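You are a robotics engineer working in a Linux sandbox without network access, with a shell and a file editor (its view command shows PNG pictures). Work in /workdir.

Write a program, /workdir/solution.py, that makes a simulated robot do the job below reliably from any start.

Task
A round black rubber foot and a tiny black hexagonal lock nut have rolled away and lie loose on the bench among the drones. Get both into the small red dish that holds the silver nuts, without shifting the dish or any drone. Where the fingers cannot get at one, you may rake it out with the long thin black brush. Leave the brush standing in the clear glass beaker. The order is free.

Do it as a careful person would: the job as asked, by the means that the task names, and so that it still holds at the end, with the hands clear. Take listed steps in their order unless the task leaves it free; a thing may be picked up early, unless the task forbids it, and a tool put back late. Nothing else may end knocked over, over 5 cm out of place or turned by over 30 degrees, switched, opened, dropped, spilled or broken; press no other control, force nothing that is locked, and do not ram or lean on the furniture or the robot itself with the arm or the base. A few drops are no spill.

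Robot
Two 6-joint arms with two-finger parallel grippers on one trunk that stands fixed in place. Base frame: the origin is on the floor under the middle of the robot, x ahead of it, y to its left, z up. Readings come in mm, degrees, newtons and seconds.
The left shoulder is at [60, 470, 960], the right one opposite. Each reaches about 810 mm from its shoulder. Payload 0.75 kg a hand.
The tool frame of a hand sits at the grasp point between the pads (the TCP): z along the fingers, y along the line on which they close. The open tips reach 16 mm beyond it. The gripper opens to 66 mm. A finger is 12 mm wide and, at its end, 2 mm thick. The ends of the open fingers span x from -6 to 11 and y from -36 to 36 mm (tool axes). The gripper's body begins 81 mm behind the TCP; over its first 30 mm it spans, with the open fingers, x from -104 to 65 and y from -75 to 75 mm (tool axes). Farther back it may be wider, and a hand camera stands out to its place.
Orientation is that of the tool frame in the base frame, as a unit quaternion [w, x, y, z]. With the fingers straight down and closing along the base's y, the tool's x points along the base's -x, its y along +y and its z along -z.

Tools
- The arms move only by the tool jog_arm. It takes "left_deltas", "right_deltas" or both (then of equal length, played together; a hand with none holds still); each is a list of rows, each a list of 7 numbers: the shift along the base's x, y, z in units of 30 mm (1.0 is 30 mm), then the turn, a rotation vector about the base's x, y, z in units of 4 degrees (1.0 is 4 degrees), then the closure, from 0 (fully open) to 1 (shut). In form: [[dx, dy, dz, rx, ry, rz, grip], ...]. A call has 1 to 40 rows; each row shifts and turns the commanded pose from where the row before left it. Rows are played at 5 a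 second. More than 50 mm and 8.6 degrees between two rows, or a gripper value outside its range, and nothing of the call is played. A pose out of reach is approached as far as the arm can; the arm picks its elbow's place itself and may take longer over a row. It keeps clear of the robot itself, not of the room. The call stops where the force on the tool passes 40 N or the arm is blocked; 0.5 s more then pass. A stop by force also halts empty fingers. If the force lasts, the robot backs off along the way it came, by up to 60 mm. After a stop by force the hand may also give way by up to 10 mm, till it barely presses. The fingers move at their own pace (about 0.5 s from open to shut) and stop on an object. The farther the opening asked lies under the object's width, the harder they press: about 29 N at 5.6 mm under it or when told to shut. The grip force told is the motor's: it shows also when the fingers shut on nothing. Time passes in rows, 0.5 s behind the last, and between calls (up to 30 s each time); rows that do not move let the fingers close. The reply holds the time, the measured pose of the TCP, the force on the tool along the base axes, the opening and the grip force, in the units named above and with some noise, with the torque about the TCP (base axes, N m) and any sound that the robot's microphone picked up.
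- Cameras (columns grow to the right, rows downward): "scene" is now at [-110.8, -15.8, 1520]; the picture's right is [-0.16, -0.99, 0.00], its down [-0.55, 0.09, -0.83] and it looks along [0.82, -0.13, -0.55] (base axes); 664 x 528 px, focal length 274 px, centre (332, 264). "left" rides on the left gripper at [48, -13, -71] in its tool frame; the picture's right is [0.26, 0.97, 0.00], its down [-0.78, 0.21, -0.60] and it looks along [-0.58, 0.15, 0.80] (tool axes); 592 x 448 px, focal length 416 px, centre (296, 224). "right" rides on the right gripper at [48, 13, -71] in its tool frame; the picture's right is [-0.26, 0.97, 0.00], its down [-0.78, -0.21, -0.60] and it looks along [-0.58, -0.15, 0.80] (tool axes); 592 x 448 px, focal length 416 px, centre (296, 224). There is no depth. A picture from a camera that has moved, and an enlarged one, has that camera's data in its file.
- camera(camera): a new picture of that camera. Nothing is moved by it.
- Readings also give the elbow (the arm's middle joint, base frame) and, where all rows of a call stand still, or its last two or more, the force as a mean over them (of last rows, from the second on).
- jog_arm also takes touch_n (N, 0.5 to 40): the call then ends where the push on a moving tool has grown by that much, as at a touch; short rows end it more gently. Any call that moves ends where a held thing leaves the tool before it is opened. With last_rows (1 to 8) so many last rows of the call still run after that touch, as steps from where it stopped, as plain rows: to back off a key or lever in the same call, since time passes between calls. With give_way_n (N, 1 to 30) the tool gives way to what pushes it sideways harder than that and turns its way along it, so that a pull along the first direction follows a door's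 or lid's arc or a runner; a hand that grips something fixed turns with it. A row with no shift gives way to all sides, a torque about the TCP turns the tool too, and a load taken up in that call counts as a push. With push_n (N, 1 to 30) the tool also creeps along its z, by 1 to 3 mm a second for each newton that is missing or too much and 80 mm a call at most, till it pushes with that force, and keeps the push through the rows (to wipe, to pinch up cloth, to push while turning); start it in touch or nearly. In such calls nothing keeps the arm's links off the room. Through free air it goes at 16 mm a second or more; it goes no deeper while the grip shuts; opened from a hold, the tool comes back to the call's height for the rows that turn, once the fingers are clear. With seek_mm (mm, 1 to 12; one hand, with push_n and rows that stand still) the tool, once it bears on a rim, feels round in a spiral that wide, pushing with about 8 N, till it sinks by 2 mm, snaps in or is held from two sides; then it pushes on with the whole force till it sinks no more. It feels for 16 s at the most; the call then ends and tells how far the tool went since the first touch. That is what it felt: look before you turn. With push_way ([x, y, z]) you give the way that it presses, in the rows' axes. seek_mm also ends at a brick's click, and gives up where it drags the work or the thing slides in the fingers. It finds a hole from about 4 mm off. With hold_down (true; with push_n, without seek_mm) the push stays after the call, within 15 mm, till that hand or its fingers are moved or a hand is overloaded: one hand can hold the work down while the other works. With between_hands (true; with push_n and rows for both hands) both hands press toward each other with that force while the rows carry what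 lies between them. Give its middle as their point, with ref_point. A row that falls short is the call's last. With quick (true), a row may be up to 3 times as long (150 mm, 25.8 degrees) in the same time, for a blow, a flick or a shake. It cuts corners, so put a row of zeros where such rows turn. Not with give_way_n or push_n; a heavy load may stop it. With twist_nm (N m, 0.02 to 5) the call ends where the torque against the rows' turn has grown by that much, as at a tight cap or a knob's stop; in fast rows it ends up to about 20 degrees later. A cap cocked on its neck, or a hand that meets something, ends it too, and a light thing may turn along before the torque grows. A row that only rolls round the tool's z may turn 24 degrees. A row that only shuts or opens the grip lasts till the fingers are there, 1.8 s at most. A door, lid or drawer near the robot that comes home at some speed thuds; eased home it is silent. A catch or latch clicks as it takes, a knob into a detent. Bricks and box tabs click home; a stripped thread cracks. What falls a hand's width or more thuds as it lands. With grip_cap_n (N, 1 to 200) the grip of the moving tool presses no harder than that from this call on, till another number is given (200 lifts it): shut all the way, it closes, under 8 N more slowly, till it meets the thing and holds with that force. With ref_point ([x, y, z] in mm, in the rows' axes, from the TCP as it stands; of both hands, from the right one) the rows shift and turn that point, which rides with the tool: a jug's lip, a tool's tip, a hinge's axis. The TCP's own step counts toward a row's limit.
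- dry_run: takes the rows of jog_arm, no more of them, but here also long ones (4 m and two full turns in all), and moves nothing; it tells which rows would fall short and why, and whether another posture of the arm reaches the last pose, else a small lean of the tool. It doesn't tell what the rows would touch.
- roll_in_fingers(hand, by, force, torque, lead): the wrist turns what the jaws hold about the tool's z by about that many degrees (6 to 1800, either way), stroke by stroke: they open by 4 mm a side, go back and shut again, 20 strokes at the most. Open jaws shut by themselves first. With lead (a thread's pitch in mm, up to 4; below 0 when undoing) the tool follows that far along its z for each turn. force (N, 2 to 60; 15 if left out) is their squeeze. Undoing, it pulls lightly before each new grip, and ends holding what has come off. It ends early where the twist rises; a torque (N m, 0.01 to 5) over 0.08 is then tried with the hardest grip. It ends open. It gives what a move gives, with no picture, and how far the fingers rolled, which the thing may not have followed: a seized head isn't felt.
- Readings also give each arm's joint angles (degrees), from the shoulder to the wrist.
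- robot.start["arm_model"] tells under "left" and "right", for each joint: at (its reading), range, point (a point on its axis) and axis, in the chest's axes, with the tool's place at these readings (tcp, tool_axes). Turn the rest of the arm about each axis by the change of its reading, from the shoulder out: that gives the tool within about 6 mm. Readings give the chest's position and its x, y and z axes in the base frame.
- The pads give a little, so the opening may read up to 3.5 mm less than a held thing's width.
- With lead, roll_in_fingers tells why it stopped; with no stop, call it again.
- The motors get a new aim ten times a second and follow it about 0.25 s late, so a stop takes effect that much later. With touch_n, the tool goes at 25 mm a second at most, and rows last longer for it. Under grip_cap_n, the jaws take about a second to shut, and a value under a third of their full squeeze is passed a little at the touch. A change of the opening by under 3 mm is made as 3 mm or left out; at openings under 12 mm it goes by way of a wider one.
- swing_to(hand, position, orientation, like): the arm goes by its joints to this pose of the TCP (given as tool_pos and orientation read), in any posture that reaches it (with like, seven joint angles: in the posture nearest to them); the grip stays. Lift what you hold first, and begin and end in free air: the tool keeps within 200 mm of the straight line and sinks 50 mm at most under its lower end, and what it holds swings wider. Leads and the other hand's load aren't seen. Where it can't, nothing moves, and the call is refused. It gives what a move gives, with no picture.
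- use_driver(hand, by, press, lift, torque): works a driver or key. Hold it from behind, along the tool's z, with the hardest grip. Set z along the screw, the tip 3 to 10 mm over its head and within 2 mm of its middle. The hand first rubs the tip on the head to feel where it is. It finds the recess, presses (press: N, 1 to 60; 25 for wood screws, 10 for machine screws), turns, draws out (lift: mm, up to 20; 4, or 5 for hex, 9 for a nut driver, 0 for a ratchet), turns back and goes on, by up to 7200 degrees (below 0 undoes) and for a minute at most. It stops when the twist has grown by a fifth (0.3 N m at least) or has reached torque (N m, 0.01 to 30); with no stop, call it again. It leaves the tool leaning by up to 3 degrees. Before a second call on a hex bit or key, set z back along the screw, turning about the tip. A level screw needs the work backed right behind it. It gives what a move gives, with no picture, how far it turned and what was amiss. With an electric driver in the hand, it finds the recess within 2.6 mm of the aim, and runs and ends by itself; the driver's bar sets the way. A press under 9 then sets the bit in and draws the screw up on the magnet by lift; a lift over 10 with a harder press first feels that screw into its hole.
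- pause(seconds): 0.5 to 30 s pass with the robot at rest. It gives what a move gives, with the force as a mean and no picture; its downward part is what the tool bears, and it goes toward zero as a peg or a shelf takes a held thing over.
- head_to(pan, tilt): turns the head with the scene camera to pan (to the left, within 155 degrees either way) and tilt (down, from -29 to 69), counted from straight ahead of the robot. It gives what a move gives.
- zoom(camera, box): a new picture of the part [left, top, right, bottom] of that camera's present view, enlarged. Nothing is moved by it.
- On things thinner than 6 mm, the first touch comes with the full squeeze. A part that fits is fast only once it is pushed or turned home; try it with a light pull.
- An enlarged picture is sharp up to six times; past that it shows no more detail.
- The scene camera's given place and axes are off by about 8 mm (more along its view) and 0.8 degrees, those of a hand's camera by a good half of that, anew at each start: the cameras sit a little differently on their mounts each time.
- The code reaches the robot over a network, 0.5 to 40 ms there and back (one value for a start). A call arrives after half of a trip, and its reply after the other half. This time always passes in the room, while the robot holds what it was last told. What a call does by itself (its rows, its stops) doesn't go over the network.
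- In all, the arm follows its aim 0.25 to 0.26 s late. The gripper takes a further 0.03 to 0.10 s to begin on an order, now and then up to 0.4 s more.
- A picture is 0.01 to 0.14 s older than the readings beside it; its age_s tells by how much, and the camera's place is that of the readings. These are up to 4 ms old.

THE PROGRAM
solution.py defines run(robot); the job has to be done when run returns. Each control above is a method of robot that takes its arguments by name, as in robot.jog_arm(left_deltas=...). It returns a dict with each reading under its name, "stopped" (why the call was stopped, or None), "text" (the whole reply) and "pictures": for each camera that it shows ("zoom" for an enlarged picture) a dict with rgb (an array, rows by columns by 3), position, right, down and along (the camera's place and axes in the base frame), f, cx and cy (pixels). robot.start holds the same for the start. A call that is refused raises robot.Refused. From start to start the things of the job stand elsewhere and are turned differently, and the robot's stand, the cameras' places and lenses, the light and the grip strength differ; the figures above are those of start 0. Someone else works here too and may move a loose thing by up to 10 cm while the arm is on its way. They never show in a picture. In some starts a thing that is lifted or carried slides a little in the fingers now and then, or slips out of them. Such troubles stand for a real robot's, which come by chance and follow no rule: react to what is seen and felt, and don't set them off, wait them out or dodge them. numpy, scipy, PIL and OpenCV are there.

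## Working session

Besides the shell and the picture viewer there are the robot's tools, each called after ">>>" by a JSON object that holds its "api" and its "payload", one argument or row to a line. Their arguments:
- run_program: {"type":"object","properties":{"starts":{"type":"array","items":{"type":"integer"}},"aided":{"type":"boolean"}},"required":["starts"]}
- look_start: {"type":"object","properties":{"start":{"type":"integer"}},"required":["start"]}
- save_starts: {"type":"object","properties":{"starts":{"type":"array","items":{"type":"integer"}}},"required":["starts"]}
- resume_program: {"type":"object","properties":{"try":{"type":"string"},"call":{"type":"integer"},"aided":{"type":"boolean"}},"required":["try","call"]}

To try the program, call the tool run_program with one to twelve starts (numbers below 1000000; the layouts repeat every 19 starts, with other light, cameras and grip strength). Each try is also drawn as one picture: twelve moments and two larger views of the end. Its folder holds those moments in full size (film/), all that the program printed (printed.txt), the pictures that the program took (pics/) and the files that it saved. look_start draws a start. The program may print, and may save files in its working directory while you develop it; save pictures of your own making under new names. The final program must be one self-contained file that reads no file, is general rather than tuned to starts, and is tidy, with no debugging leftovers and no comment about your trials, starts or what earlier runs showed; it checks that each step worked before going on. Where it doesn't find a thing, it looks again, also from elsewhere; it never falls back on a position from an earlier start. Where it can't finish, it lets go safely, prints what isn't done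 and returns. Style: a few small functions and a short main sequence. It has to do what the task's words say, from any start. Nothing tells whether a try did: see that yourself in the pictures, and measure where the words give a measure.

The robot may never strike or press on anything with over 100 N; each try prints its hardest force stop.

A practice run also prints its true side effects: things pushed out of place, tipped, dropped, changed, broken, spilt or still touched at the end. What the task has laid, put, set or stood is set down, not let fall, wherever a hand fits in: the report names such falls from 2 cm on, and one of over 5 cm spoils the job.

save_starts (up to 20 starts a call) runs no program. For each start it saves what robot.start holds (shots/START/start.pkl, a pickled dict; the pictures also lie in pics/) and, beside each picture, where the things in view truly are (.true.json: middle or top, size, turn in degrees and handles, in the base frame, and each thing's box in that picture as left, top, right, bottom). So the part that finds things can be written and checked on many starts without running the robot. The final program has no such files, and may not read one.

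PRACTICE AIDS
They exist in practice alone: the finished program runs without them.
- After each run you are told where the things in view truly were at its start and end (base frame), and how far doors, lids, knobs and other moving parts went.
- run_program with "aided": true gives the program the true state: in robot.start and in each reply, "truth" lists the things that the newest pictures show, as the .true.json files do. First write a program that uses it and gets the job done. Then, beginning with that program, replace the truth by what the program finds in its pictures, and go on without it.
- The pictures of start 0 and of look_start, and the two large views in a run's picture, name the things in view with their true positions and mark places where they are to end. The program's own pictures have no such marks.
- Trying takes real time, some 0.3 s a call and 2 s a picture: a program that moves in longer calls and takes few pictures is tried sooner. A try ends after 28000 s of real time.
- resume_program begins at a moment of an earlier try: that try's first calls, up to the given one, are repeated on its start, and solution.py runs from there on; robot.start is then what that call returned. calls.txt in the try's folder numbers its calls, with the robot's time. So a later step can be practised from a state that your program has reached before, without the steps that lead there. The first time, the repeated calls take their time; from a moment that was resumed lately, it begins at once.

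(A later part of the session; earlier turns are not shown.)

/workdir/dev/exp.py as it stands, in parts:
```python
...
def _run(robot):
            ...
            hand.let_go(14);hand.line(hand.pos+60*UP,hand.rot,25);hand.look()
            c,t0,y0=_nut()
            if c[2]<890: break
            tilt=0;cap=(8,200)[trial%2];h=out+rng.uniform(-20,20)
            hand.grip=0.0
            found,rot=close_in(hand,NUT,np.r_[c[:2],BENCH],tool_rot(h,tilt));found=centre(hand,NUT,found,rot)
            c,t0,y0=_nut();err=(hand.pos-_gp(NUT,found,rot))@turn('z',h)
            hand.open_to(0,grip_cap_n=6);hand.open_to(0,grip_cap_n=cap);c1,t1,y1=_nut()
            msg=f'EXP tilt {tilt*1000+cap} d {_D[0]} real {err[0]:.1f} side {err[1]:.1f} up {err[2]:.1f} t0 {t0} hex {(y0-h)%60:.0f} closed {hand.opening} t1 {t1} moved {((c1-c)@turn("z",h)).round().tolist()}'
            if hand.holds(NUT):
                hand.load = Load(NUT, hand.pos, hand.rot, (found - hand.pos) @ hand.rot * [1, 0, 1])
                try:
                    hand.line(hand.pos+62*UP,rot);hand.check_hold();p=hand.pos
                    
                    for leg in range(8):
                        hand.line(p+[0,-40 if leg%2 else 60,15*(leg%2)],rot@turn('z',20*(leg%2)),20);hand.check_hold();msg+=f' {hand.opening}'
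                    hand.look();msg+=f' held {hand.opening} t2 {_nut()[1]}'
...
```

>>> {"api": "run_program", "payload": {
  "starts": [31,12,17,27,30],
  "aided": true
}}

```text
start 31: the program ran to its end; ended at 801 s after 657 calls; force stops 0; side effects: none; picture: runs/029_start31/film.png
truly, at the start (base frame, mm): rubber foot middle [335.0, -207.0, 911.0], turned 144.0 degrees; nut dish middle [444.0, -12.0, 911.0], turned -164.0 degrees; lock nut middle [360.0, -313.0, 904.0], turned -70.0 degrees; flux brush middle [347.0, 52.0, 906.0], turned -90.0 degrees; lab beaker middle [442.0, 178.0, 947.0], turned -59.0 degrees; propeller nut middle [391.0, -275.0, 938.0], turned -90.0 degrees; long-range drone motor middle [391.0, -275.0, 920.0], turned to 0.0 degrees (shut 0.0, open 360.0); calibration key middle [605.0, 563.0, 945.0], slid to -0.0 (shut 0.0, open 2.0); propeller middle [531.0, -241.0, 904.0], turned 157.0 degrees; pitch stick middle [653.0, 571.0, 969.0], turned to 0.0 degrees (shut 0.0, open 24.0); scout drone motor middle [695.0, 359.0, 1059.0], turned to -0.0 degrees (shut 0.0, open 360.0); long-range drone middle [484.0, -405.0, 945.0], turned -94.0 degrees; propeller nut middle [590.0, -286.0, 938.0], turned -90.0 degrees; roll gimbal middle [653.0, 571.0, 936.0], turned to -0.0 degrees (shut 0.0, open 24.0); throttle stick middle [640.0, 659.0, 966.0], turned to -24.0 degrees (shut -24.0, open 24.0); long-range drone motor middle [590.0, -286.0, 920.0], turned to 0.0 degrees (shut 0.0, open 360.0)
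truly, at the end (base frame, mm): rubber foot middle [335.0, -207.0, 911.0], turned 144.0 degrees; nut dish middle [444.0, -12.0, 911.0], turned -164.0 degrees; flux brush middle [347.0, 52.0, 906.0], turned -90.0 degrees; lab beaker middle [442.0, 178.0, 947.0], turned -59.0 degrees; cargo drone tracking ball middle [361.0, -609.0, 1109.0], turned 178.0 degrees; cargo drone tracking ball middle [361.0, -593.0, 1076.0], turned 178.0 degrees; screw-on propeller middle [323.0, -525.0, 1000.0], turned -90.0 degrees; cargo drone motor middle [329.0, -536.0, 987.0], turned to -0.0 degrees (shut 0.0, open 360.0); propeller nut middle [361.0, -518.0, 938.0], turned -90.0 degrees; long-range drone motor middle [361.0, -518.0, 920.0], turned to 0.0 degrees (shut 0.0, open 360.0); propeller nut middle [391.0, -275.0, 938.0], turned -90.0 degrees; long-range drone motor middle [391.0, -275.0, 920.0], turned to 0.0 degrees (shut 0.0, open 360.0); screw-on propeller middle [535.0, -532.0, 1000.0], turned -90.0 degrees; long-range drone middle [484.0, -405.0, 945.0], turned -94.0 degrees; cargo drone motor middle [541.0, -543.0, 987.0], turned to -0.0 degrees (shut 0.0, open 360.0); cargo drone middle [439.0, -678.0, 1000.0], turned 178.0 degrees
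truly, parts that move: long-range drone motor turns from 0 (shut) to 360 (open) degrees: 0 at the start, 0 to 0 on the way, 0 at the end; calibration key slides from 0 (shut) to 2 (open) mm: -0 at the start, -0 to -0 on the way, -0 at the end; pitch stick turns from 0 (shut) to 24 (open) degrees: 0 at the start, 0 to 0 on the way, 0 at the end; scout drone motor turns from 0 (shut) to 360 (open) degrees: -0 at the start, -0 to -0 on the way, -0 at the end; roll gimbal turns from 0 (shut) to 24 (open) degrees: -0 at the start, -0 to -0 on the way, -0 at the end; throttle stick turns from -24 (shut) to 24 (open) degrees: -24 at the start, -24 to -24 on the way, -24 at the end; long-range drone motor turns from 0 (shut) to 360 (open) degrees: 0 at the start, 0 to 0 on the way, 0 at the end; cargo drone motor turns from 0 (shut) to 360 (open) degrees: -0 at the start, -0 to -0 on the way, -0 at the end

start 12: the program ran to its end; ended at 328 s after 264 calls; force stops 0; side effects: none; picture: runs/029_start12/film.png
truly, at the start (base frame, mm): rubber foot middle [335.0, -207.0, 911.0], turned 145.0 degrees; nut dish middle [444.0, -12.0, 911.0], turned -164.0 degrees; lock nut middle [360.0, -313.0, 904.0], turned -70.0 degrees; flux brush middle [347.0, 52.0, 906.0], turned -90.0 degrees; lab beaker middle [442.0, 179.0, 947.0], turned -58.0 degrees; propeller nut middle [391.0, -275.0, 938.0], turned -90.0 degrees; long-range drone motor middle [391.0, -275.0, 920.0], turned to 0.0 degrees (shut 0.0, open 360.0); calibration key middle [605.0, 563.0, 945.0], slid to -0.0 (shut 0.0, open 2.0); propeller middle [532.0, -241.0, 904.0], turned 157.0 degrees; pitch stick middle [653.0, 571.0, 969.0], turned to 0.0 degrees (shut 0.0, open 24.0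); scout drone motor middle [695.0, 359.0, 1059.0], turned to -0.0 degrees (shut 0.0, open 360.0); long-range drone middle [485.0, -405.0, 945.0], turned -94.0 degrees; propeller nut middle [590.0, -286.0, 938.0], turned -90.0 degrees; roll gimbal middle [653.0, 571.0, 936.0], turned to -0.0 degrees (shut 0.0, open 24.0); throttle stick middle [640.0, 659.0, 966.0], turned to -24.0 degrees (shut -24.0, open 24.0); long-range drone motor middle [590.0, -286.0, 920.0], turned to 0.0 degrees (shut 0.0, open 360.0)
truly, at the end (base frame, mm): rubber foot middle [335.0, -207.0, 911.0], turned 145.0 degrees; nut dish middle [444.0, -12.0, 911.0], turned -164.0 degrees; flux brush middle [347.0, 52.0, 906.0], turned -90.0 degrees; lab beaker middle [442.0, 179.0, 947.0], turned -58.0 degrees; cargo drone tracking ball middle [362.0, -609.0, 1109.0], turned 178.0 degrees; cargo drone tracking ball middle [361.0, -593.0, 1076.0], turned 178.0 degrees; screw-on propeller middle [323.0, -525.0, 1000.0], turned -90.0 degrees; cargo drone motor middle [329.0, -536.0, 987.0], turned to -0.0 degrees (shut 0.0, open 360.0); propeller nut middle [362.0, -518.0, 938.0], turned -90.0 degrees; long-range drone motor middle [362.0, -518.0, 920.0], turned to -0.0 degrees (shut 0.0, open 360.0); long-range drone motor middle [391.0, -275.0, 920.0], turned to -0.0 degrees (shut 0.0, open 360.0); screw-on propeller middle [535.0, -532.0, 1000.0], turned -90.0 degrees; long-range drone middle [485.0, -405.0, 945.0], turned -94.0 degrees; cargo drone motor middle [541.0, -543.0, 987.0], turned to -0.0 degrees (shut 0.0, open 360.0); cargo drone middle [439.0, -678.0, 1000.0], turned 178.0 degrees; propeller nut middle [552.0, -536.0, 938.0], turned -90.0 degrees
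truly, parts that move: long-range drone motor turns from 0 (shut) to 360 (open) degrees: 0 at the start, 0 to 0 on the way, -0 at the end; calibration key slides from 0 (shut) to 2 (open) mm: -0 at the start, -0 to -0 on the way, -0 at the end; pitch stick turns from 0 (shut) to 24 (open) degrees: 0 at the start, 0 to 0 on the way, 0 at the end; scout drone motor turns from 0 (shut) to 360 (open) degrees: -0 at the start, -0 to -0 on the way, -0 at the end; roll gimbal turns from 0 (shut) to 24 (open) degrees: -0 at the start, -0 to -0 on the way, -0 at the end; throttle stick turns from -24 (shut) to 24 (open) degrees: -24 at the start, -24 to -24 on the way, -24 at the end; long-range drone motor turns from 0 (shut) to 360 (open) degrees: 0 at the start, 0 to 0 on the way, -0 at the end; cargo drone motor turns from 0 (shut) to 360 (open) degrees: -0 at the start, -0 to -0 on the way, -0 at the end

start 17: the program ran to its end; ended at 365 s after 301 calls; force stops 0; side effects: none; picture: runs/029_start17/film.png
truly, at the start (base frame, mm): rubber foot middle [324.0, -52.0, 911.0], turned 154.0 degrees; nut dish middle [447.0, 22.0, 911.0], turned 159.0 degrees; flux brush middle [347.0, 102.0, 906.0], turned -90.0 degrees; lab beaker middle [398.0, 318.0, 947.0], turned -74.0 degrees; cargo drone tracking ball middle [361.0, -543.0, 1076.0], turned 178.0 degrees; screw-on propeller middle [323.0, -475.0, 1000.0], turned -90.0 degrees; cargo drone motor middle [329.0, -486.0, 987.0], turned to -0.0 degrees (shut 0.0, open 360.0); propeller nut middle [362.0, -468.0, 938.0], turned -90.0 degrees; long-range drone motor middle [362.0, -468.0, 920.0], turned to 0.0 degrees (shut 0.0, open 360.0); cargo drone middle [439.0, -628.0, 1000.0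], turned 178.0 degrees; screw-on propeller middle [535.0, -482.0, 1000.0], turned -90.0 degrees; cargo drone motor middle [541.0, -493.0, 987.0], turned to -0.0 degrees (shut 0.0, open 360.0); long-range drone middle [485.0, -355.0, 945.0], turned -94.0 degrees; cargo drone tracking ball middle [567.0, -586.0, 1000.0], turned 178.0 degrees; propeller nut middle [552.0, -486.0, 938.0], turned -90.0 degrees; spare nut middle [432.0, 41.0, 906.0], turned 165.0 degrees
truly, at the end (base frame, mm): rubber foot middle [324.0, -52.0, 911.0], turned 154.0 degrees; nut dish middle [447.0, 22.0, 911.0], turned 159.0 degrees; flux brush middle [347.0, 102.0, 906.0], turned -90.0 degrees; lab beaker middle [398.0, 318.0, 947.0], turned -74.0 degrees; cargo drone tracking ball middle [362.0, -559.0, 1109.0], turned 178.0 degrees; cargo drone tracking ball middle [361.0, -543.0, 1076.0], turned 178.0 degrees; screw-on propeller middle [323.0, -475.0, 1000.0], turned -90.0 degrees; cargo drone motor middle [329.0, -486.0, 987.0], turned to -0.0 degrees (shut 0.0, open 360.0); propeller nut middle [362.0, -468.0, 938.0], turned -90.0 degrees; long-range drone motor middle [362.0, -468.0, 920.0], turned to 0.0 degrees (shut 0.0, open 360.0); cargo drone middle [439.0, -628.0, 1000.0], turned 178.0 degrees; screw-on propeller middle [535.0, -482.0, 1000.0], turned -90.0 degrees; cargo drone motor middle [541.0, -493.0, 987.0], turned to -0.0 degrees (shut 0.0, open 360.0); long-range drone middle [485.0, -355.0, 945.0], turned -94.0 degrees; long-range drone motor middle [391.0, -225.0, 920.0], turned to 0.0 degrees (shut 0.0, open 360.0); screw-on propeller middle [310.0, -770.0, 1000.0], turned -90.0 degrees
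truly, parts that move: cargo drone motor turns from 0 (shut) to 360 (open) degrees: -0 at the start, -0 to -0 on the way, -0 at the end; long-range drone motor turns from 0 (shut) to 360 (open) degrees: 0 at the start, 0 to 0 on the way, 0 at the end; cargo drone motor turns from 0 (shut) to 360 (open) degrees: -0 at the start, -0 to -0 on the way, -0 at the end; long-range drone motor turns from 0 (shut) to 360 (open) degrees: 0 at the start, 0 to 0 on the way, 0 at the end; long-range drone motor turns from 0 (shut) to 360 (open) degrees: 0 at the start, 0 to 0 on the way, 0 at the end; long-range drone motor turns from 0 (shut) to 360 (open) degrees: 0 at the start, 0 to 0 on the way, 0 at the end; cargo drone motor turns from 0 (shut) to 360 (open) degrees: -0 at the start, -0 to -0 on the way, -0 at the end; long-range drone motor turns from 0 (shut) to 360 (open) degrees: 0 at the start, 0 to 0 on the way, 0 at the end

start 27: the program ran to its end; ended at 142 s after 123 calls; force stops 0; side effects: none; picture: runs/029_start27/film.png
truly, at the start (base frame, mm): rubber foot middle [462.0, -156.0, 911.0], turned -162.0 degrees; nut dish middle [506.0, -3.0, 911.0], turned 67.0 degrees; lock nut middle [410.0, -263.0, 904.0], turned -70.0 degrees; flux brush middle [397.0, 102.0, 906.0], turned -90.0 degrees; lab beaker middle [480.0, 129.0, 947.0], turned 83.0 degrees; propeller nut middle [441.0, -225.0, 938.0], turned -90.0 degrees; long-range drone motor middle [441.0, -225.0, 920.0], turned to 0.0 degrees (shut 0.0, open 360.0); spare nut middle [483.0, -17.0, 906.0], turned 82.0 degrees; spare nut middle [491.0, 4.0, 906.0], turned 116.0 degrees; spare nut middle [510.0, -36.0, 906.0], turned 86.0 degrees; spare nut middle [522.0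, -12.0, 906.0], turned 90.0 degrees; spare nut middle [526.0, 11.0, 906.0], turned 73.0 degrees; screw-on propeller middle [373.0, -475.0, 1000.0], turned -90.0 degrees; cargo drone motor middle [379.0, -486.0, 987.0], turned to -0.0 degrees (shut 0.0, open 360.0); long-range drone middle [534.0, -355.0, 945.0], turned -94.0 degrees; propeller middle [581.0, -191.0, 904.0], turned 157.0 degrees
truly, at the end (base frame, mm): rubber foot middle [462.0, -156.0, 911.0], turned -162.0 degrees; nut dish middle [506.0, -3.0, 911.0], turned 67.0 degrees; flux brush middle [397.0, 102.0, 906.0], turned -90.0 degrees; lab beaker middle [480.0, 129.0, 947.0], turned 83.0 degrees; cargo drone tracking ball middle [411.0, -559.0, 1109.0], turned 178.0 degrees; cargo drone tracking ball middle [411.0, -543.0, 1076.0], turned 178.0 degrees; screw-on propeller middle [373.0, -475.0, 1000.0], turned -90.0 degrees; cargo drone motor middle [379.0, -486.0, 987.0], turned to -0.0 degrees (shut 0.0, open 360.0); propeller nut middle [411.0, -468.0, 938.0], turned -90.0 degrees; long-range drone motor middle [411.0, -468.0, 920.0], turned to 0.0 degrees (shut 0.0, open 360.0); cargo drone middle [489.0, -628.0, 1000.0], turned 178.0 degrees; propeller nut middle [441.0, -225.0, 938.0], turned -90.0 degrees; screw-on propeller middle [585.0, -482.0, 1000.0], turned -90.0 degrees; long-range drone motor middle [441.0, -225.0, 920.0], turned to 0.0 degrees (shut 0.0, open 360.0); cargo drone motor middle [591.0, -493.0, 987.0], turned to -0.0 degrees (shut 0.0, open 360.0); long-range drone middle [534.0, -355.0, 945.0], turned -94.0 degrees
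truly, parts that move: long-range drone motor turns from 0 (shut) to 360 (open) degrees: 0 at the start, 0 to 0 on the way, 0 at the end; cargo drone motor turns from 0 (shut) to 360 (open) degrees: -0 at the start, -0 to -0 on the way, -0 at the end; cargo drone motor turns from 0 (shut) to 360 (open) degrees: -0 at the start, -0 to -0 on the way, -0 at the end; long-range drone motor turns from 0 (shut) to 360 (open) degrees: 0 at the start, 0 to 0 on the way, 0 at the end; cargo drone motor turns from 0 (shut) to 360 (open) degrees: -0 at the start, -0 to -0 on the way, -0 at the end; long-range drone motor turns from 0 (shut) to 360 (open) degrees: 0 at the start, 0 to 0 on the way, 0 at the end; cargo drone motor turns from 0 (shut) to 360 (open) degrees: -0 at the start, -0 to -0 on the way, -0 at the end; long-range drone motor turns from 0 (shut) to 360 (open) degrees: 0 at the start, 0 to 0 on the way, 0 at the end

start 30: the program ran to its end; ended at 182 s after 151 calls; force stops 0; side effects: none; picture: runs/029_start30/film.png
truly, at the start (base frame, mm): rubber foot middle [487.0, -222.0, 911.0], turned 115.0 degrees; nut dish middle [558.0, -79.0, 911.0], turned 19.0 degrees; lock nut middle [460.0, -313.0, 904.0], turned -70.0 degrees; flux brush middle [447.0, 52.0, 906.0], turned -90.0 degrees; lab beaker middle [614.0, 229.0, 947.0], turned -164.0 degrees; propeller nut middle [491.0, -275.0, 938.0], turned -90.0 degrees; long-range drone motor middle [491.0, -275.0, 920.0], turned to 0.0 degrees (shut 0.0, open 360.0); spare nut middle [537.0, -104.0, 906.0], turned 38.0 degrees; spare nut middle [532.0, -72.0, 906.0], turned 35.0 degrees; spare nut middle [553.0, -63.0, 906.0], turned 68.0 degrees; spare nut middle [562.0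, -97.0, 906.0], turned 43.0 degrees; spare nut middle [576.0, -58.0, 906.0], turned 55.0 degrees; spare nut middle [582.0, -84.0, 906.0], turned 26.0 degrees
truly, at the end (base frame, mm): rubber foot middle [487.0, -222.0, 911.0], turned 115.0 degrees; nut dish middle [558.0, -79.0, 911.0], turned 19.0 degrees; flux brush middle [447.0, 52.0, 906.0], turned -90.0 degrees; lab beaker middle [614.0, 229.0, 947.0], turned -164.0 degrees; cargo drone tracking ball middle [461.0, -609.0, 1109.0], turned 178.0 degrees; cargo drone tracking ball middle [461.0, -593.0, 1076.0], turned 178.0 degrees; screw-on propeller middle [423.0, -525.0, 1000.0], turned -90.0 degrees; cargo drone motor middle [429.0, -536.0, 987.0], turned to -0.0 degrees (shut 0.0, open 360.0); propeller nut middle [461.0, -518.0, 938.0], turned -90.0 degrees; long-range drone motor middle [461.0, -518.0, 920.0], turned to 0.0 degrees (shut 0.0, open 360.0); propeller nut middle [491.0, -275.0, 938.0], turned -90.0 degrees; long-range drone motor middle [491.0, -275.0, 920.0], turned to 0.0 degrees (shut 0.0, open 360.0); long-range drone middle [584.0, -405.0, 945.0], turned -94.0 degrees
truly, parts that move: long-range drone motor turns from 0 (shut) to 360 (open) degrees: 0 at the start, 0 to 0 on the way, 0 at the end; cargo drone motor turns from 0 (shut) to 360 (open) degrees: -0 at the start, -0 to -0 on the way, -0 at the end; long-range drone motor turns from 0 (shut) to 360 (open) degrees: 0 at the start, 0 to 0 on the way, 0 at the end; long-range drone motor turns from 0 (shut) to 360 (open) degrees: 0 at the start, 0 to 0 on the way, 0 at the end; long-range drone motor turns from 0 (shut) to 360 (open) degrees: 0 at the start, 0 to 0 on the way, 0 at the end
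```

```bash
cd /workdir; for d in runs/029*; do echo == $d; grep -E "EXP (tilt|trouble|first)|Error" $d/dev.txt | sed -E 's/EXP tilt //; s/d 0 real//; s/side [^ ]* //; s/hex [0-9]* //; s/t1 [0-9]* moved \[.*\]//; s/closed//; s/ held.*//; s/stopped in row.*the held/held/' | cut -c1-110 | awk '{ if ($0 ~ /SLIP|MISS|trouble|first/) print; else n[$1]++ } END {for (k in n) print "held at",k,n[k]}'; done
```

```text
== runs/029_start12
EXP trouble the lock nut is no longer before the fingers
200  -0.7 up -0.5 t0 0  9.2  8.2 SLIP h79 went 128 z904.0
200  -1.0 up -0.1 t0 0  9.5  9.5 9.5 9.5 9.5 9.5 9.5 SLIP h69 went 17 z904.0
EXP trouble the right arm cannot reach there
EXP trouble the right arm cannot reach there
EXP trouble the right arm cannot reach there
EXP trouble the right arm cannot reach there
EXP trouble the right arm cannot reach there
EXP trouble the right arm cannot reach there
EXP trouble the right arm cannot reach there
EXP trouble the right arm cannot reach there
held at 8 2
held at 200 1
== runs/029_start17
EXP trouble the right arm cannot reach there
8  0.4 up 0.3 t0 0  17.1  MISS
EXP trouble the right arm cannot reach there
EXP trouble the right arm cannot reach there
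EXP trouble the right arm cannot reach there
EXP trouble the right arm cannot reach there
EXP trouble the right arm cannot reach there
EXP trouble the right arm cannot reach there
EXP trouble the right arm cannot reach there
EXP trouble the right arm cannot reach there
EXP trouble the right arm cannot reach there
held at 8 2
held at 200 1
== runs/029_start27
EXP trouble stopped in row 2 (right hand): the
EXP trouble the right arm cannot reach there
EXP trouble the right arm cannot reach there
EXP trouble the right arm cannot reach there
EXP trouble the right arm cannot reach there
EXP trouble the right arm cannot reach there
EXP trouble the right arm cannot reach there
EXP trouble the right arm cannot reach there
EXP trouble the right arm cannot reach there
EXP trouble the right arm cannot reach there
EXP trouble the right arm cannot reach there
EXP trouble the right arm cannot reach there
EXP trouble the right arm cannot reach there
EXP trouble the right arm cannot reach there
== runs/029_start30
EXP first the lock nut is no longer before the fingers (array([ 427., -274.,  904.]), 0, -68.0)
200  -0.2 up 1.1 t0 0  8.1  8.1 SLIP h75 went 66 z904.0
EXP trouble the right arm cannot reach there
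EXP trouble the right arm cannot reach there
EXP trouble the right arm cannot reach there
EXP trouble the right arm cannot reach there
EXP trouble the right arm cannot reach there
EXP trouble the right arm cannot reach there
EXP trouble the right arm cannot reach there
EXP trouble the right arm cannot reach there
EXP trouble the right arm cannot reach there
EXP trouble the right arm cannot reach there
EXP trouble the right arm cannot reach there
EXP trouble the right arm cannot reach there
held at 8 1
== runs/029_start31
EXP trouble the lock nut is no longer before the fingers
held at 8 6
held at 200 7
```

```bash
cd /workdir; ls dev; cat dev/build.sh; wc -l dev/m_*.py; cat dev/m_head.py dev/m_see.py
```

```text
base0.py
brief.sh
build.sh
calls.py
cols.py
e.py
ed.py
exp.py
kin0.py
lagan.py
lib.py
m_arm.py
m_head.py
m_job.py
m_see.py
m_view.py
mos.py
mt.py
old1
pnp0.py
replay.py
show.py
spy.py
t1.py
t10.py
t11.py
t12.py
t13.py
t14.py
t15.py
t16.py
t17.py
t18.py
t19.py
t2.py
t20.py
t21.py
t22.py
t3.py
t4.py
t5.py
t6.py
t7.py
t8.py
t9.py
tips.py
x1.py
x2.py
x3.py
cd /workdir; cat dev/m_head.py dev/m_see.py dev/m_arm.py dev/m_job.py ${1:+dev/$1.py} dev/spy.py > solution.py; python -m py_compile solution.py
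  205 dev/m_arm.py
  116 dev/m_head.py
  324 dev/m_job.py
  288 dev/m_see.py
   39 dev/m_view.py
  972 total
"""Put the rubber foot and the lock nut into the red dish and stand the brush in the beaker.

The head camera finds the things, a hand's camera steers the last of the way, and the fingers feel for the bench.
After every go the head camera checks what is done. Lengths are in mm and angles in degrees.
"""
from collections import namedtuple
from itertools import product

import cv2
import numpy as np
from scipy.optimize import least_squares
from scipy.spatial import ConvexHull, KDTree
from scipy.spatial.transform import Rotation

# area: of the outline; likeness: the least match of that outline; opening and hover: of the fingers round the thing
# and over the bench; lift: for carrying; rings: radius and height of level cuts through the thing
Thing = namedtuple("Thing", "name width height area likeness opening hover lift rings")
Dish = namedtuple("Dish", "middle rot seen misfit")         # seen: the length of outline that fits
Sight = namedtuple("Sight", "place heading view")
Load = namedtuple("Load", "thing pos rot base")             # the pose of the pick; the thing's base in the tool frame

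NUT = Thing("lock nut", 11, 8, 77, 0.5, 31, 1.2, 62, ((5, 0), (5.1, 0.9), (4.1, 5.2), (3, 7.7)))
FOOT = Thing("rubber foot", 25, 23, 570, 0.78, 45, 9, 55, ((9, 0), (11.6, 4), (11.8, 17.3), (5.8, 21.8)))
BRUSH = Thing("brush", 9, 12, None, None, 44, 1.2, 205, None)
SPARE = NUT._replace(name="silver nut")
THINGS = NUT, FOOT, BRUSH
BENCH, RIM = 900.0, 995.0                                   # heights of the bench top and of the beaker's rim
BEAKER_RADIUS = 35
DISH_CORE = np.array([36.3, 31.7, 0])                       # from the dish's middle to that of a rounded corner
NECK, HANDLE = 21, 130                                      # from the brush's head to the grip and to its end
TRIES, ROUNDS = 3, 2

UP = np.array([0.0, 0.0, 1.0])
BACK = np.array([0.3, 0.0, -1.0])                           # way out from a thing that keeps it in sight, tool frame
FULL_OPEN = 66.0
JOINT_LOW = np.array([-170, -95, 40, -170, 12, -168])
JOINT_HIGH = np.array([170, 66, 165, 170, 122, 168])
FRICTION = np.array([0.13, 1.0, 0.42, 0.1, 0.25, 0.15])     # how far a moving joint trails
SAG = np.array([0, -1.15, -0.25, 0, -0.05, 0])              # how far the weight pulls it off
FINGER_SIDES = (([7, 4.9, 16], [14, 8.9, -6], [0.4, 0.4, 0.6]),     # a fingertip's outline: from, to, outward
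                ([7, 0, 16], [-1.8, 0, 16], [0, -0.8, 0.3]),
                ([-1.8, 0, 16], [-8.4, 1.8, -6], [0, -0.9, 0]))


class Trouble(Exception):
    """A step did not work; the caller looks again and retries."""


class Missing(Trouble):
    """A hand's camera does not show the thing where it was expected."""


# ---------------------------------------------------------------- shapes


def turn(axes, degrees):
    return Rotation.from_euler(axes, degrees, degrees=True).as_matrix()


def bearing(vector):
    return np.degrees(np.arctan2(vector[1], vector[0]))


def tool_rot(heading, tilt):
    """Fingers down, then tilted toward heading; the camera rides on the side behind them."""
    return turn("ZY", [heading, 180 - tilt])


def heading_of(rot):
    return bearing(rot[:, 2] - rot[:, 0])


def tilt_of(rot):
    return np.degrees(np.arctan2(np.hypot(*rot[:2, 2]), -rot[2, 2]))


def circle(radius, count=36):
    angles = np.linspace(0, 2 * np.pi, count, endpoint=False)
    return radius * np.c_[np.cos(angles), np.sin(angles), np.zeros(count)]


def grid(middle, half_x, half_y, z, step=1.0):
    x, y = np.meshgrid(np.arange(-half_x, half_x + step, step), np.arange(-half_y, half_y + step, step))
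    return np.dstack([x + middle[0], y + middle[1], np.full(x.shape, z)])


def dish_ring(radius, z):
    """The corners of a level line round the dish, in its own frame."""
    ring = circle(1, 24) @ turn("z", 7.5)
    return ring * radius + np.sign(ring) * DISH_CORE + z * UP


def dish_wall():
    """Points in the dish's wall, in its own frame."""
    plan = grid([0, 0], 52, 48, 0, 2).reshape(-1, 3)
    out = np.linalg.norm(np.maximum(abs(plan) - DISH_CORE, 0), axis=1)
    return np.vstack([plan[(out > 9) & (out < 15.5)] + up * UP for up in (2, 8, 15, 22)])


def finger_edges(opening):
    """Points just inside and just outside the outline of both fingertips, in the tool frame."""
    edge = np.array([np.vstack([np.linspace(start, end, 14) + way * np.array(out) for start, end, out in FINGER_SIDES])
                     for way in (-1, 1)])
    return np.hstack([(edge + [0, opening / 2, 0]) * [1, side, 1] for side in (-1, 1)])


def finger_points(opening):
    """Points on the fingers, in the tool frame."""
    return np.array([(2.5 + x * (4.5 + 0.35 * up), side * (opening / 2 + 2 + 0.2 * up), 16 - up)
                     for up, x, side in product((0, 4, 8, 14, 20, 30, 45, 65), (-1, 0, 1), (-1, 1))])


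def hand_points(opening):
    """Points on the fingers and under the gripper's body and camera, in the tool frame."""
    body, camera = grid([-20, 0], 85, 76.5, -81, 17), grid([65, 0], 0, 76.5, -111, 17)
    return np.vstack([finger_points(opening), body.reshape(-1, 3), camera.reshape(-1, 3)])


# ---------------------------------------------------------------- seeing


def disc(radius):
    return cv2.getStructuringElement(cv2.MORPH_ELLIPSE, (2 * int(radius) + 1,) * 2)


def outlines(mask):
    """The outline of each patch of a mask, also of those that lie in another's hole."""
    found, tree = cv2.findContours(np.uint8(mask), cv2.RETR_CCOMP, cv2.CHAIN_APPROX_NONE)
    return [points[:, 0] for i, points in enumerate(found) if tree[0, i, 3] < 0 and len(points) > 12]


def distance_to(mask):
    return cv2.distanceTransform(np.uint8(~mask), cv2.DIST_L2, 3)


class View:
    """A picture with its camera, sorted into bare bench, black things and red things."""

    def __init__(self, picture):
        self.eye = np.array(picture["position"], float)
        self.axes = np.array([picture["right"], picture["down"], picture["along"]])
        self.f, self.middle = picture["f"], np.array([picture["cx"], picture["cy"]]) - 0.5
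        self.rgb = cv2.GaussianBlur(picture["rgb"].astype(np.float32), (0, 0), 0.9) + 2
        self.size = np.array(self.rgb.shape[1::-1])
        self.shown = np.ones(self.rgb.shape[:2], bool)
        r, g, b = self.rgb.transpose(2, 0, 1)
        beige = (g > 70) & (g > 0.8 * r) & (b > 0.55 * r) & (b < 0.98 * r)
        r, g, b = (self.rgb / (np.median(self.rgb[beige], axis=0) if beige.any() else 150)).transpose(2, 0, 1)
        coarse = cv2.resize(g, None, fx=0.125, fy=0.125, interpolation=cv2.INTER_AREA)
        light = cv2.blur(cv2.morphologyEx(coarse, cv2.MORPH_CLOSE, disc(14)), (5, 5))
        shade = g / np.maximum(cv2.resize(light, tuple(self.size)), 0.55)
        tone = shade * (1 - 1.6 * np.clip(b / r - 1.05, 0, 0.22))
        coloured = (r > 1.25 * g + 0.03) | (g > 1.25 * r + 0.03)
        self.ridge = cv2.morphologyEx(shade, cv2.MORPH_BLACKHAT, disc(3))       # thin dark lines
        self.red = r > 1.55 * g + 0.04
        self.black = (tone < 0.36) & ~coloured
        self.bare = (tone >= 0.36) & ~coloured & ((b < 1.25 * r + 0.02) | (self.rgb[..., 0] > 235))

    def keep(self, shown):
        """Leave out all but this part of the picture."""
        self.shown, self.black, self.red = shown, self.black & shown, self.red & shown
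        return self

    def project(self, points):
        local = (points - self.eye) @ self.axes.T
        return local[..., :2] / np.maximum(local[..., 2:], 1) * self.f + self.middle

    def hull(self, points):
        """The outline in the picture of a body with these points."""
        return cv2.convexHull(self.project(points).astype(np.float32))[:, 0]

    def filled(self, outline):
        return cv2.fillPoly(np.zeros(self.shown.shape, np.uint8), [np.rint(outline).astype(np.int32)], 1) > 0

    def rays(self, pixels):
        rays = (pixels - self.middle) / self.f @ self.axes[:2] + self.axes[2]
        return rays / np.linalg.norm(rays, axis=-1, keepdims=True)

    def on_level(self, pixels, z):
        """Where the rays through these pixels meet the height z."""
        rays = self.rays(pixels)
        return self.eye + rays * (z - self.eye[2]) / np.minimum(rays[..., 2:], -0.01)

    def slid(self, point, z):
        """The point, moved along its ray to the height z."""
        return self.on_level(self.project(point), z)

    def scale(self, point):
        """Pixels to the millimetre around a point."""
        offset = point - self.eye
        return self.f * np.sqrt(np.linalg.norm(offset) / (offset @ self.axes[2]) ** 3)

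    def sample(self, image, points):
        """What an image of this view holds where these points appear; zero outside it."""
        u, v = np.moveaxis(np.rint(self.project(points)).astype(int), -1, 0)
        inside = (u >= 0) & (v >= 0) & (u < self.size[0]) & (v < self.size[1])
        return image[v * inside, u * inside] * inside


def head_view(robot):
    """The head camera's picture, and the bench top in it enlarged in three parts that are set side by side."""
    whole = View(robot.camera(camera="scene")["pictures"]["scene"])
    top, (width, height) = whole.project(np.array([730, 0, RIM]))[1], whole.size * 5 / 16
    parts = [robot.zoom(camera="scene", box=[left, top, left + width, top + height])["pictures"]["zoom"]
             for left in whole.size[0] / 2 + width * np.array([-1.5, -0.5, 0.5])]
    view = View(dict(parts[0], rgb=np.hstack([part["rgb"] for part in parts])))
    labels = cv2.connectedComponents(np.uint8(view.bare), connectivity=4)[1]
    bench = labels == np.bincount(labels[labels > 0], minlength=2)[1:].argmax() + 1
    return whole, view.keep(np.maximum.accumulate(bench[::-1])[::-1])


def close_up(robot, camera, view, point, half):
    """An enlargement of the camera's view that reaches half millimetres to either side of the point."""
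    size = view.size * min(2 * half * view.scale(point) / view.size[0], 1)
    corner = np.clip(view.project(point) - size / 2, 0, view.size - size)
    near = View(robot.zoom(camera=camera, box=np.r_[corner, corner + size].round(2).tolist())["pictures"]["zoom"])
    near.eye = view.eye
    return near


def patches(view, mask, z):
    """Hull, place (at the height z) and area in mm2 of each patch that lies wholly in the picture."""
    for outline in outlines(mask):
        hull = cv2.convexHull(outline)[:, 0]
        moments = cv2.moments(hull)
        if moments["m00"] > 20 and (hull > 0).all() and (hull < view.size - 1).all():
            place = view.on_level(np.array([moments["m10"], moments["m01"]]) / moments["m00"], z)
            yield hull, place, moments["m00"] / view.scale(place) ** 2


def edge_scores(view, pairs, places):
    """For each place of a grid, the share of the pairs of points that straddle a dark thing's edge when set there."""
    inner, outer = view.sample(np.log(view.rgb.max(axis=2)), places[:, :, None, None] + pairs).transpose(2, 0, 1, 3)
    return cv2.GaussianBlur(np.clip(2 * (outer - inner), -1, 1).mean(axis=2), (0, 0), 1.0)


def match_lump(view, thing, base, within):
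    """Where on the level of base the outline of the nut or the foot fits best, and how well."""
    hull = view.hull(np.vstack([circle(radius) + base + z * UP for radius, z in thing.rings]))
    hull = np.vstack([hull, hull[:1]])
    way = np.r_[0, np.cumsum(np.linalg.norm(np.diff(hull, axis=0), axis=1))]
    outline = np.transpose([np.interp(np.arange(60) * way[-1] / 60, way, column) for column in hull.T])
    out = (np.roll(outline, -1, axis=0) - np.roll(outline, 1, axis=0))[:, ::-1] * [1, -1]
    middle = base + thing.height / 2 * UP
    out *= view.scale(middle) * (0.3 + thing.width / 35) / np.linalg.norm(out, axis=1, keepdims=True)
    pairs = view.eye + view.rays(np.array([outline - out, outline + out])) * np.linalg.norm(middle - view.eye) - middle
    places = grid(base, within, within, base[2], 0.5)
    scores = np.max([edge_scores(view, pairs * size + middle - base, places) for size in (0.92, 1, 1.08)], axis=0)
    return places.reshape(-1, 3)[scores.argmax()], scores.max()


def find_lumps(view, thing):
    """The black patches of the thing's size and outline that no wire leads to, the likeliest first."""
    found = []
    for hull, place, area in patches(view, ~view.bare, BENCH + 0.45 * thing.height):
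        misfit = abs(np.log(area / thing.area))
        short, long = sorted(cv2.minAreaRect(hull)[1])
        if misfit < 0.6 and long < 1.6 * short:
            inside = view.filled(hull)
            away = distance_to(inside) / view.scale(place)
            black, wire = view.black[inside].mean(), view.ridge[(away > 2.5) & (away < 6)].max(initial=0)
            if black > 0.45 and wire < 0.4:
                base, score = match_lump(view, thing, np.r_[place[:2], BENCH], 6)
                if score > thing.likeness:
                    found.append((misfit - black + 4 * wire - score, Sight(base, None, view)))
    return [sight for _, sight in sorted(found, key=lambda pair: pair[0])]


def as_brush(points, slack):
    """If these points of a 0.5 mm grid form a head and a handle: where the two meet, and the handle's heading."""
    handle = points
    for _ in range(3):
        if len(handle) < 1000:
            return None
        middle, axis = handle.mean(axis=0), np.linalg.eigh(np.cov(handle.T))[1][:, 2]
        along = (points - middle) @ axis
        slices = ((along - along.min()) / 2).astype(int)
        widths = np.bincount(slices) / 8
        wide = widths > np.median(widths) + 7
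        handle = points[~wide[slices] & (widths[slices] > 0.7 * np.median(widths))]
    if 4 < np.median(widths) < 14.5 and 0.02 < wide.mean() < 0.33:
        start = min(along[wide[slices]], key=abs)
        if abs(along - start).max() > HANDLE - slack:
            return np.r_[(middle + start * axis)[:2], BENCH], bearing(-start * axis)
    return None


def find_brushes(view, slack):
    """The long black patches that have the shape of the lying brush."""
    for outline in outlines(view.black):
        rim = view.on_level(outline, BENCH + 6)[:, :2]
        low, high = rim.min(axis=0), rim.max(axis=0)
        if 90 < np.linalg.norm(high - low) < 260:
            places = grid((low + high) / 2, *(high - low) / 2, BENCH + 6, 0.5)
            if found := as_brush(places[view.sample(view.filled(outline), places)], slack):
                yield Sight(*found, view)


def find(view, thing, slack=12):
    """All that looks like the thing on the part of the bench that the arms serve; the brush may seem short by slack."""
    sights = find_brushes(view, slack) if thing is BRUSH else find_lumps(view, thing)
    return [sight for sight in sights if 200 < sight.place[0] < 700 and abs(sight.place[1]) < 440]


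def fit_dish(view, middle, yaw):
    """Fit the dish to the red outline. Where something hides a part, the outline runs inside and counts for little."""
    shell, scale = np.vstack([dish_ring(14.7, 8), dish_ring(15.4, 17), dish_ring(13.5, 22.2)]), view.scale(middle)
    solid = cv2.morphologyEx(np.uint8(view.red), cv2.MORPH_OPEN, disc(2 * scale))
    outline = np.vstack([np.zeros((0, 2), int)] + outlines(solid))
    near = np.linalg.norm(view.on_level(outline, middle[2] + 15) - middle, axis=1) < 110
    outline = outline[near & ((outline > 1) & (outline < view.size - 2)).all(axis=1)][::3]

    def pose(change):
        return middle + change[:3], turn("zxy", change[3:] + [yaw, 0, 0])

    def gaps(change, give_outside, give_inside):
        pos, rot = pose(change)
        sides = ConvexHull(view.project(shell @ rot.T + pos)).equations
        outside = (outline @ sides[:, :2].T + sides[:, 2]).max(axis=1) / scale
        give = np.where(outside > 0, give_outside, give_inside)
        return np.r_[give * np.arctan(outside / give), change / [100, 100, 8, 20, 1, 1]]

    change = np.zeros(6)
    for give in (20, 2), (4, 0.7), (0.5, 0.5):
        fit = least_squares(gaps, change, args=give, max_nfev=30)
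        change = fit.x
    return Dish(*pose(change), (abs(fit.fun[:-6]) < 0.5).sum() * 3 / scale, fit.cost)


def find_dish(view):
    """The fitted dish, if the largest red patch has its size."""
    for outline in sorted(outlines(view.red), key=cv2.contourArea)[-1:]:
        (x, y), sides, yaw = cv2.minAreaRect(view.on_level(outline, BENCH + 15)[:, :2].astype(np.float32))
        if 85 < min(sides) and max(sides) < 140:
            fits = [fit_dish(view, np.array([x, y, BENCH]), yaw + extra) for extra in (0, 90)]
            return min(fits, key=lambda dish: dish.misfit)
    return None


def dish_contents(view, dish):
    """The things that show in the dish, each with its spot in the dish's frame."""
    scale, mouth = view.scale(dish.middle), view.filled(view.hull(dish_ring(10, 22) @ dish.rot.T + dish.middle))
    glow = view.rgb[..., 0] * mouth / np.percentile(view.rgb[mouth, 0], 70)
    dark, dim = mouth & (glow < 0.32), glow < 0.65 * cv2.morphologyEx(glow, cv2.MORPH_CLOSE, disc(7 * scale))
    rest, spots, contents = mouth & (dark | dim | ~view.red), grid([0, 0], 41, 36, 0).reshape(-1, 3), []
    for thing, mask, needed in (FOOT, rest, 0.8), (NUT, dark, 0.25), (SPARE, rest, 0.6):
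        body = np.vstack([circle(radius * part, 12) + (z + 2) * UP for radius, z in thing.rings for part in (0.5, 1)])
        points = (spots[:, None] + body) @ dish.rot.T + dish.middle
        while (cover := view.sample(mask & rest, points).mean(axis=1)).max() > needed:
            contents.append((thing, spots[cover.argmax()]))
            rest = rest & (distance_to(view.filled(view.hull(points[cover.argmax()]))) > scale * thing.width / 10)
    return contents


def clutter(view, place):
    """Points that may belong to something other than the thing at this place."""
    labels = cv2.connectedComponents(np.uint8(view.shown & ~view.bare))[1]
    others, points = (labels > 0) & ~np.isin(labels, view.sample(labels, circle(2.5) + place + 4 * UP)), []
    if dish := find_dish(view):
        wall, middle = dish_wall() @ dish.rot.T, view.slid(dish.middle, BENCH)
        others &= distance_to(view.filled(view.hull(wall + dish.middle))) > 8 * view.scale(middle)
        if np.linalg.norm(place - middle) > 30:
            points.append(wall + middle)
    for up in range(8, 90, 8):
        if up <= 16:                                        # higher than that, a thing needs something under it
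            places = grid(place, 180, 180, BENCH, 3).reshape(-1, 3)
        places = places[view.sample(others, places + up * UP)]
        points.append(places + up * UP)
    return np.vstack(points)


def find_beaker(view, middle, half_x, half_y):
    """The middle of the beaker's rim, which shows as a thin dark ring, or None."""
    places = grid(middle, half_x, half_y, RIM)
    lines = view.sample(np.clip(view.ridge / 0.1, 0, 1), places).astype(np.float32)
    off = abs(np.linalg.norm(grid([0, 0], 44, 44, 0), axis=2) - BEAKER_RADIUS)
    on, beside = off < 1, (off > 4) & (off < 8)
    score = cv2.filter2D(lines, -1, on / on.sum() - 1.5 * beside / beside.sum(), borderType=cv2.BORDER_CONSTANT)
    return places.reshape(-1, 3)[score.argmax()] if score.max() > 0.22 else None


def clear_sight(view, point):
    """The least shift of the point toward the camera, on its level, after which nothing black lies behind it."""
    scale = view.scale(point)
    room = distance_to(cv2.morphologyEx(np.uint8(view.black), cv2.MORPH_OPEN, disc(2 * scale)) > 0) / scale
    shifts = np.arange(0, 101, 10)[:, None] * turn("z", bearing(view.eye - point))[:, 0]
    return shifts[np.minimum(view.sample(room, point + shifts), 25).argmax()]


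def brush_end(view, before, expected):
    """The point nearest to the expected one on the ray through the hanging brush's lower end, or None."""
    pixels = np.dstack(np.meshgrid(*map(np.arange, view.size)))
    new = view.black & (view.rgb[..., 1] < 0.6 * before.sample(before.rgb[..., 1], view.on_level(pixels, RIM)))
    rays = view.rays(pixels[cv2.morphologyEx(np.uint8(new), cv2.MORPH_OPEN, disc(2 * view.scale(expected))) > 0])
    points = view.eye + rays * (rays @ (expected - view.eye))[:, None]
    points = points[np.linalg.norm(points - expected, axis=1) < 50]
    return points[np.argsort(points[:, 2])[:40]].mean(axis=0) if len(points) > 100 else None


def brush_stands(view, beaker):
    """Whether a black rod runs from the beaker's floor to its rim."""
    floor = np.vstack([circle(radius) for radius in range(4, 29, 4)]) + [*beaker[:2], BENCH + 6]
    rods = np.linspace(floor[:, None], beaker + circle(BEAKER_RADIUS - 4, 72), 20)
    return view.sample(view.black, rods).mean(axis=0).max() > 0.8
```

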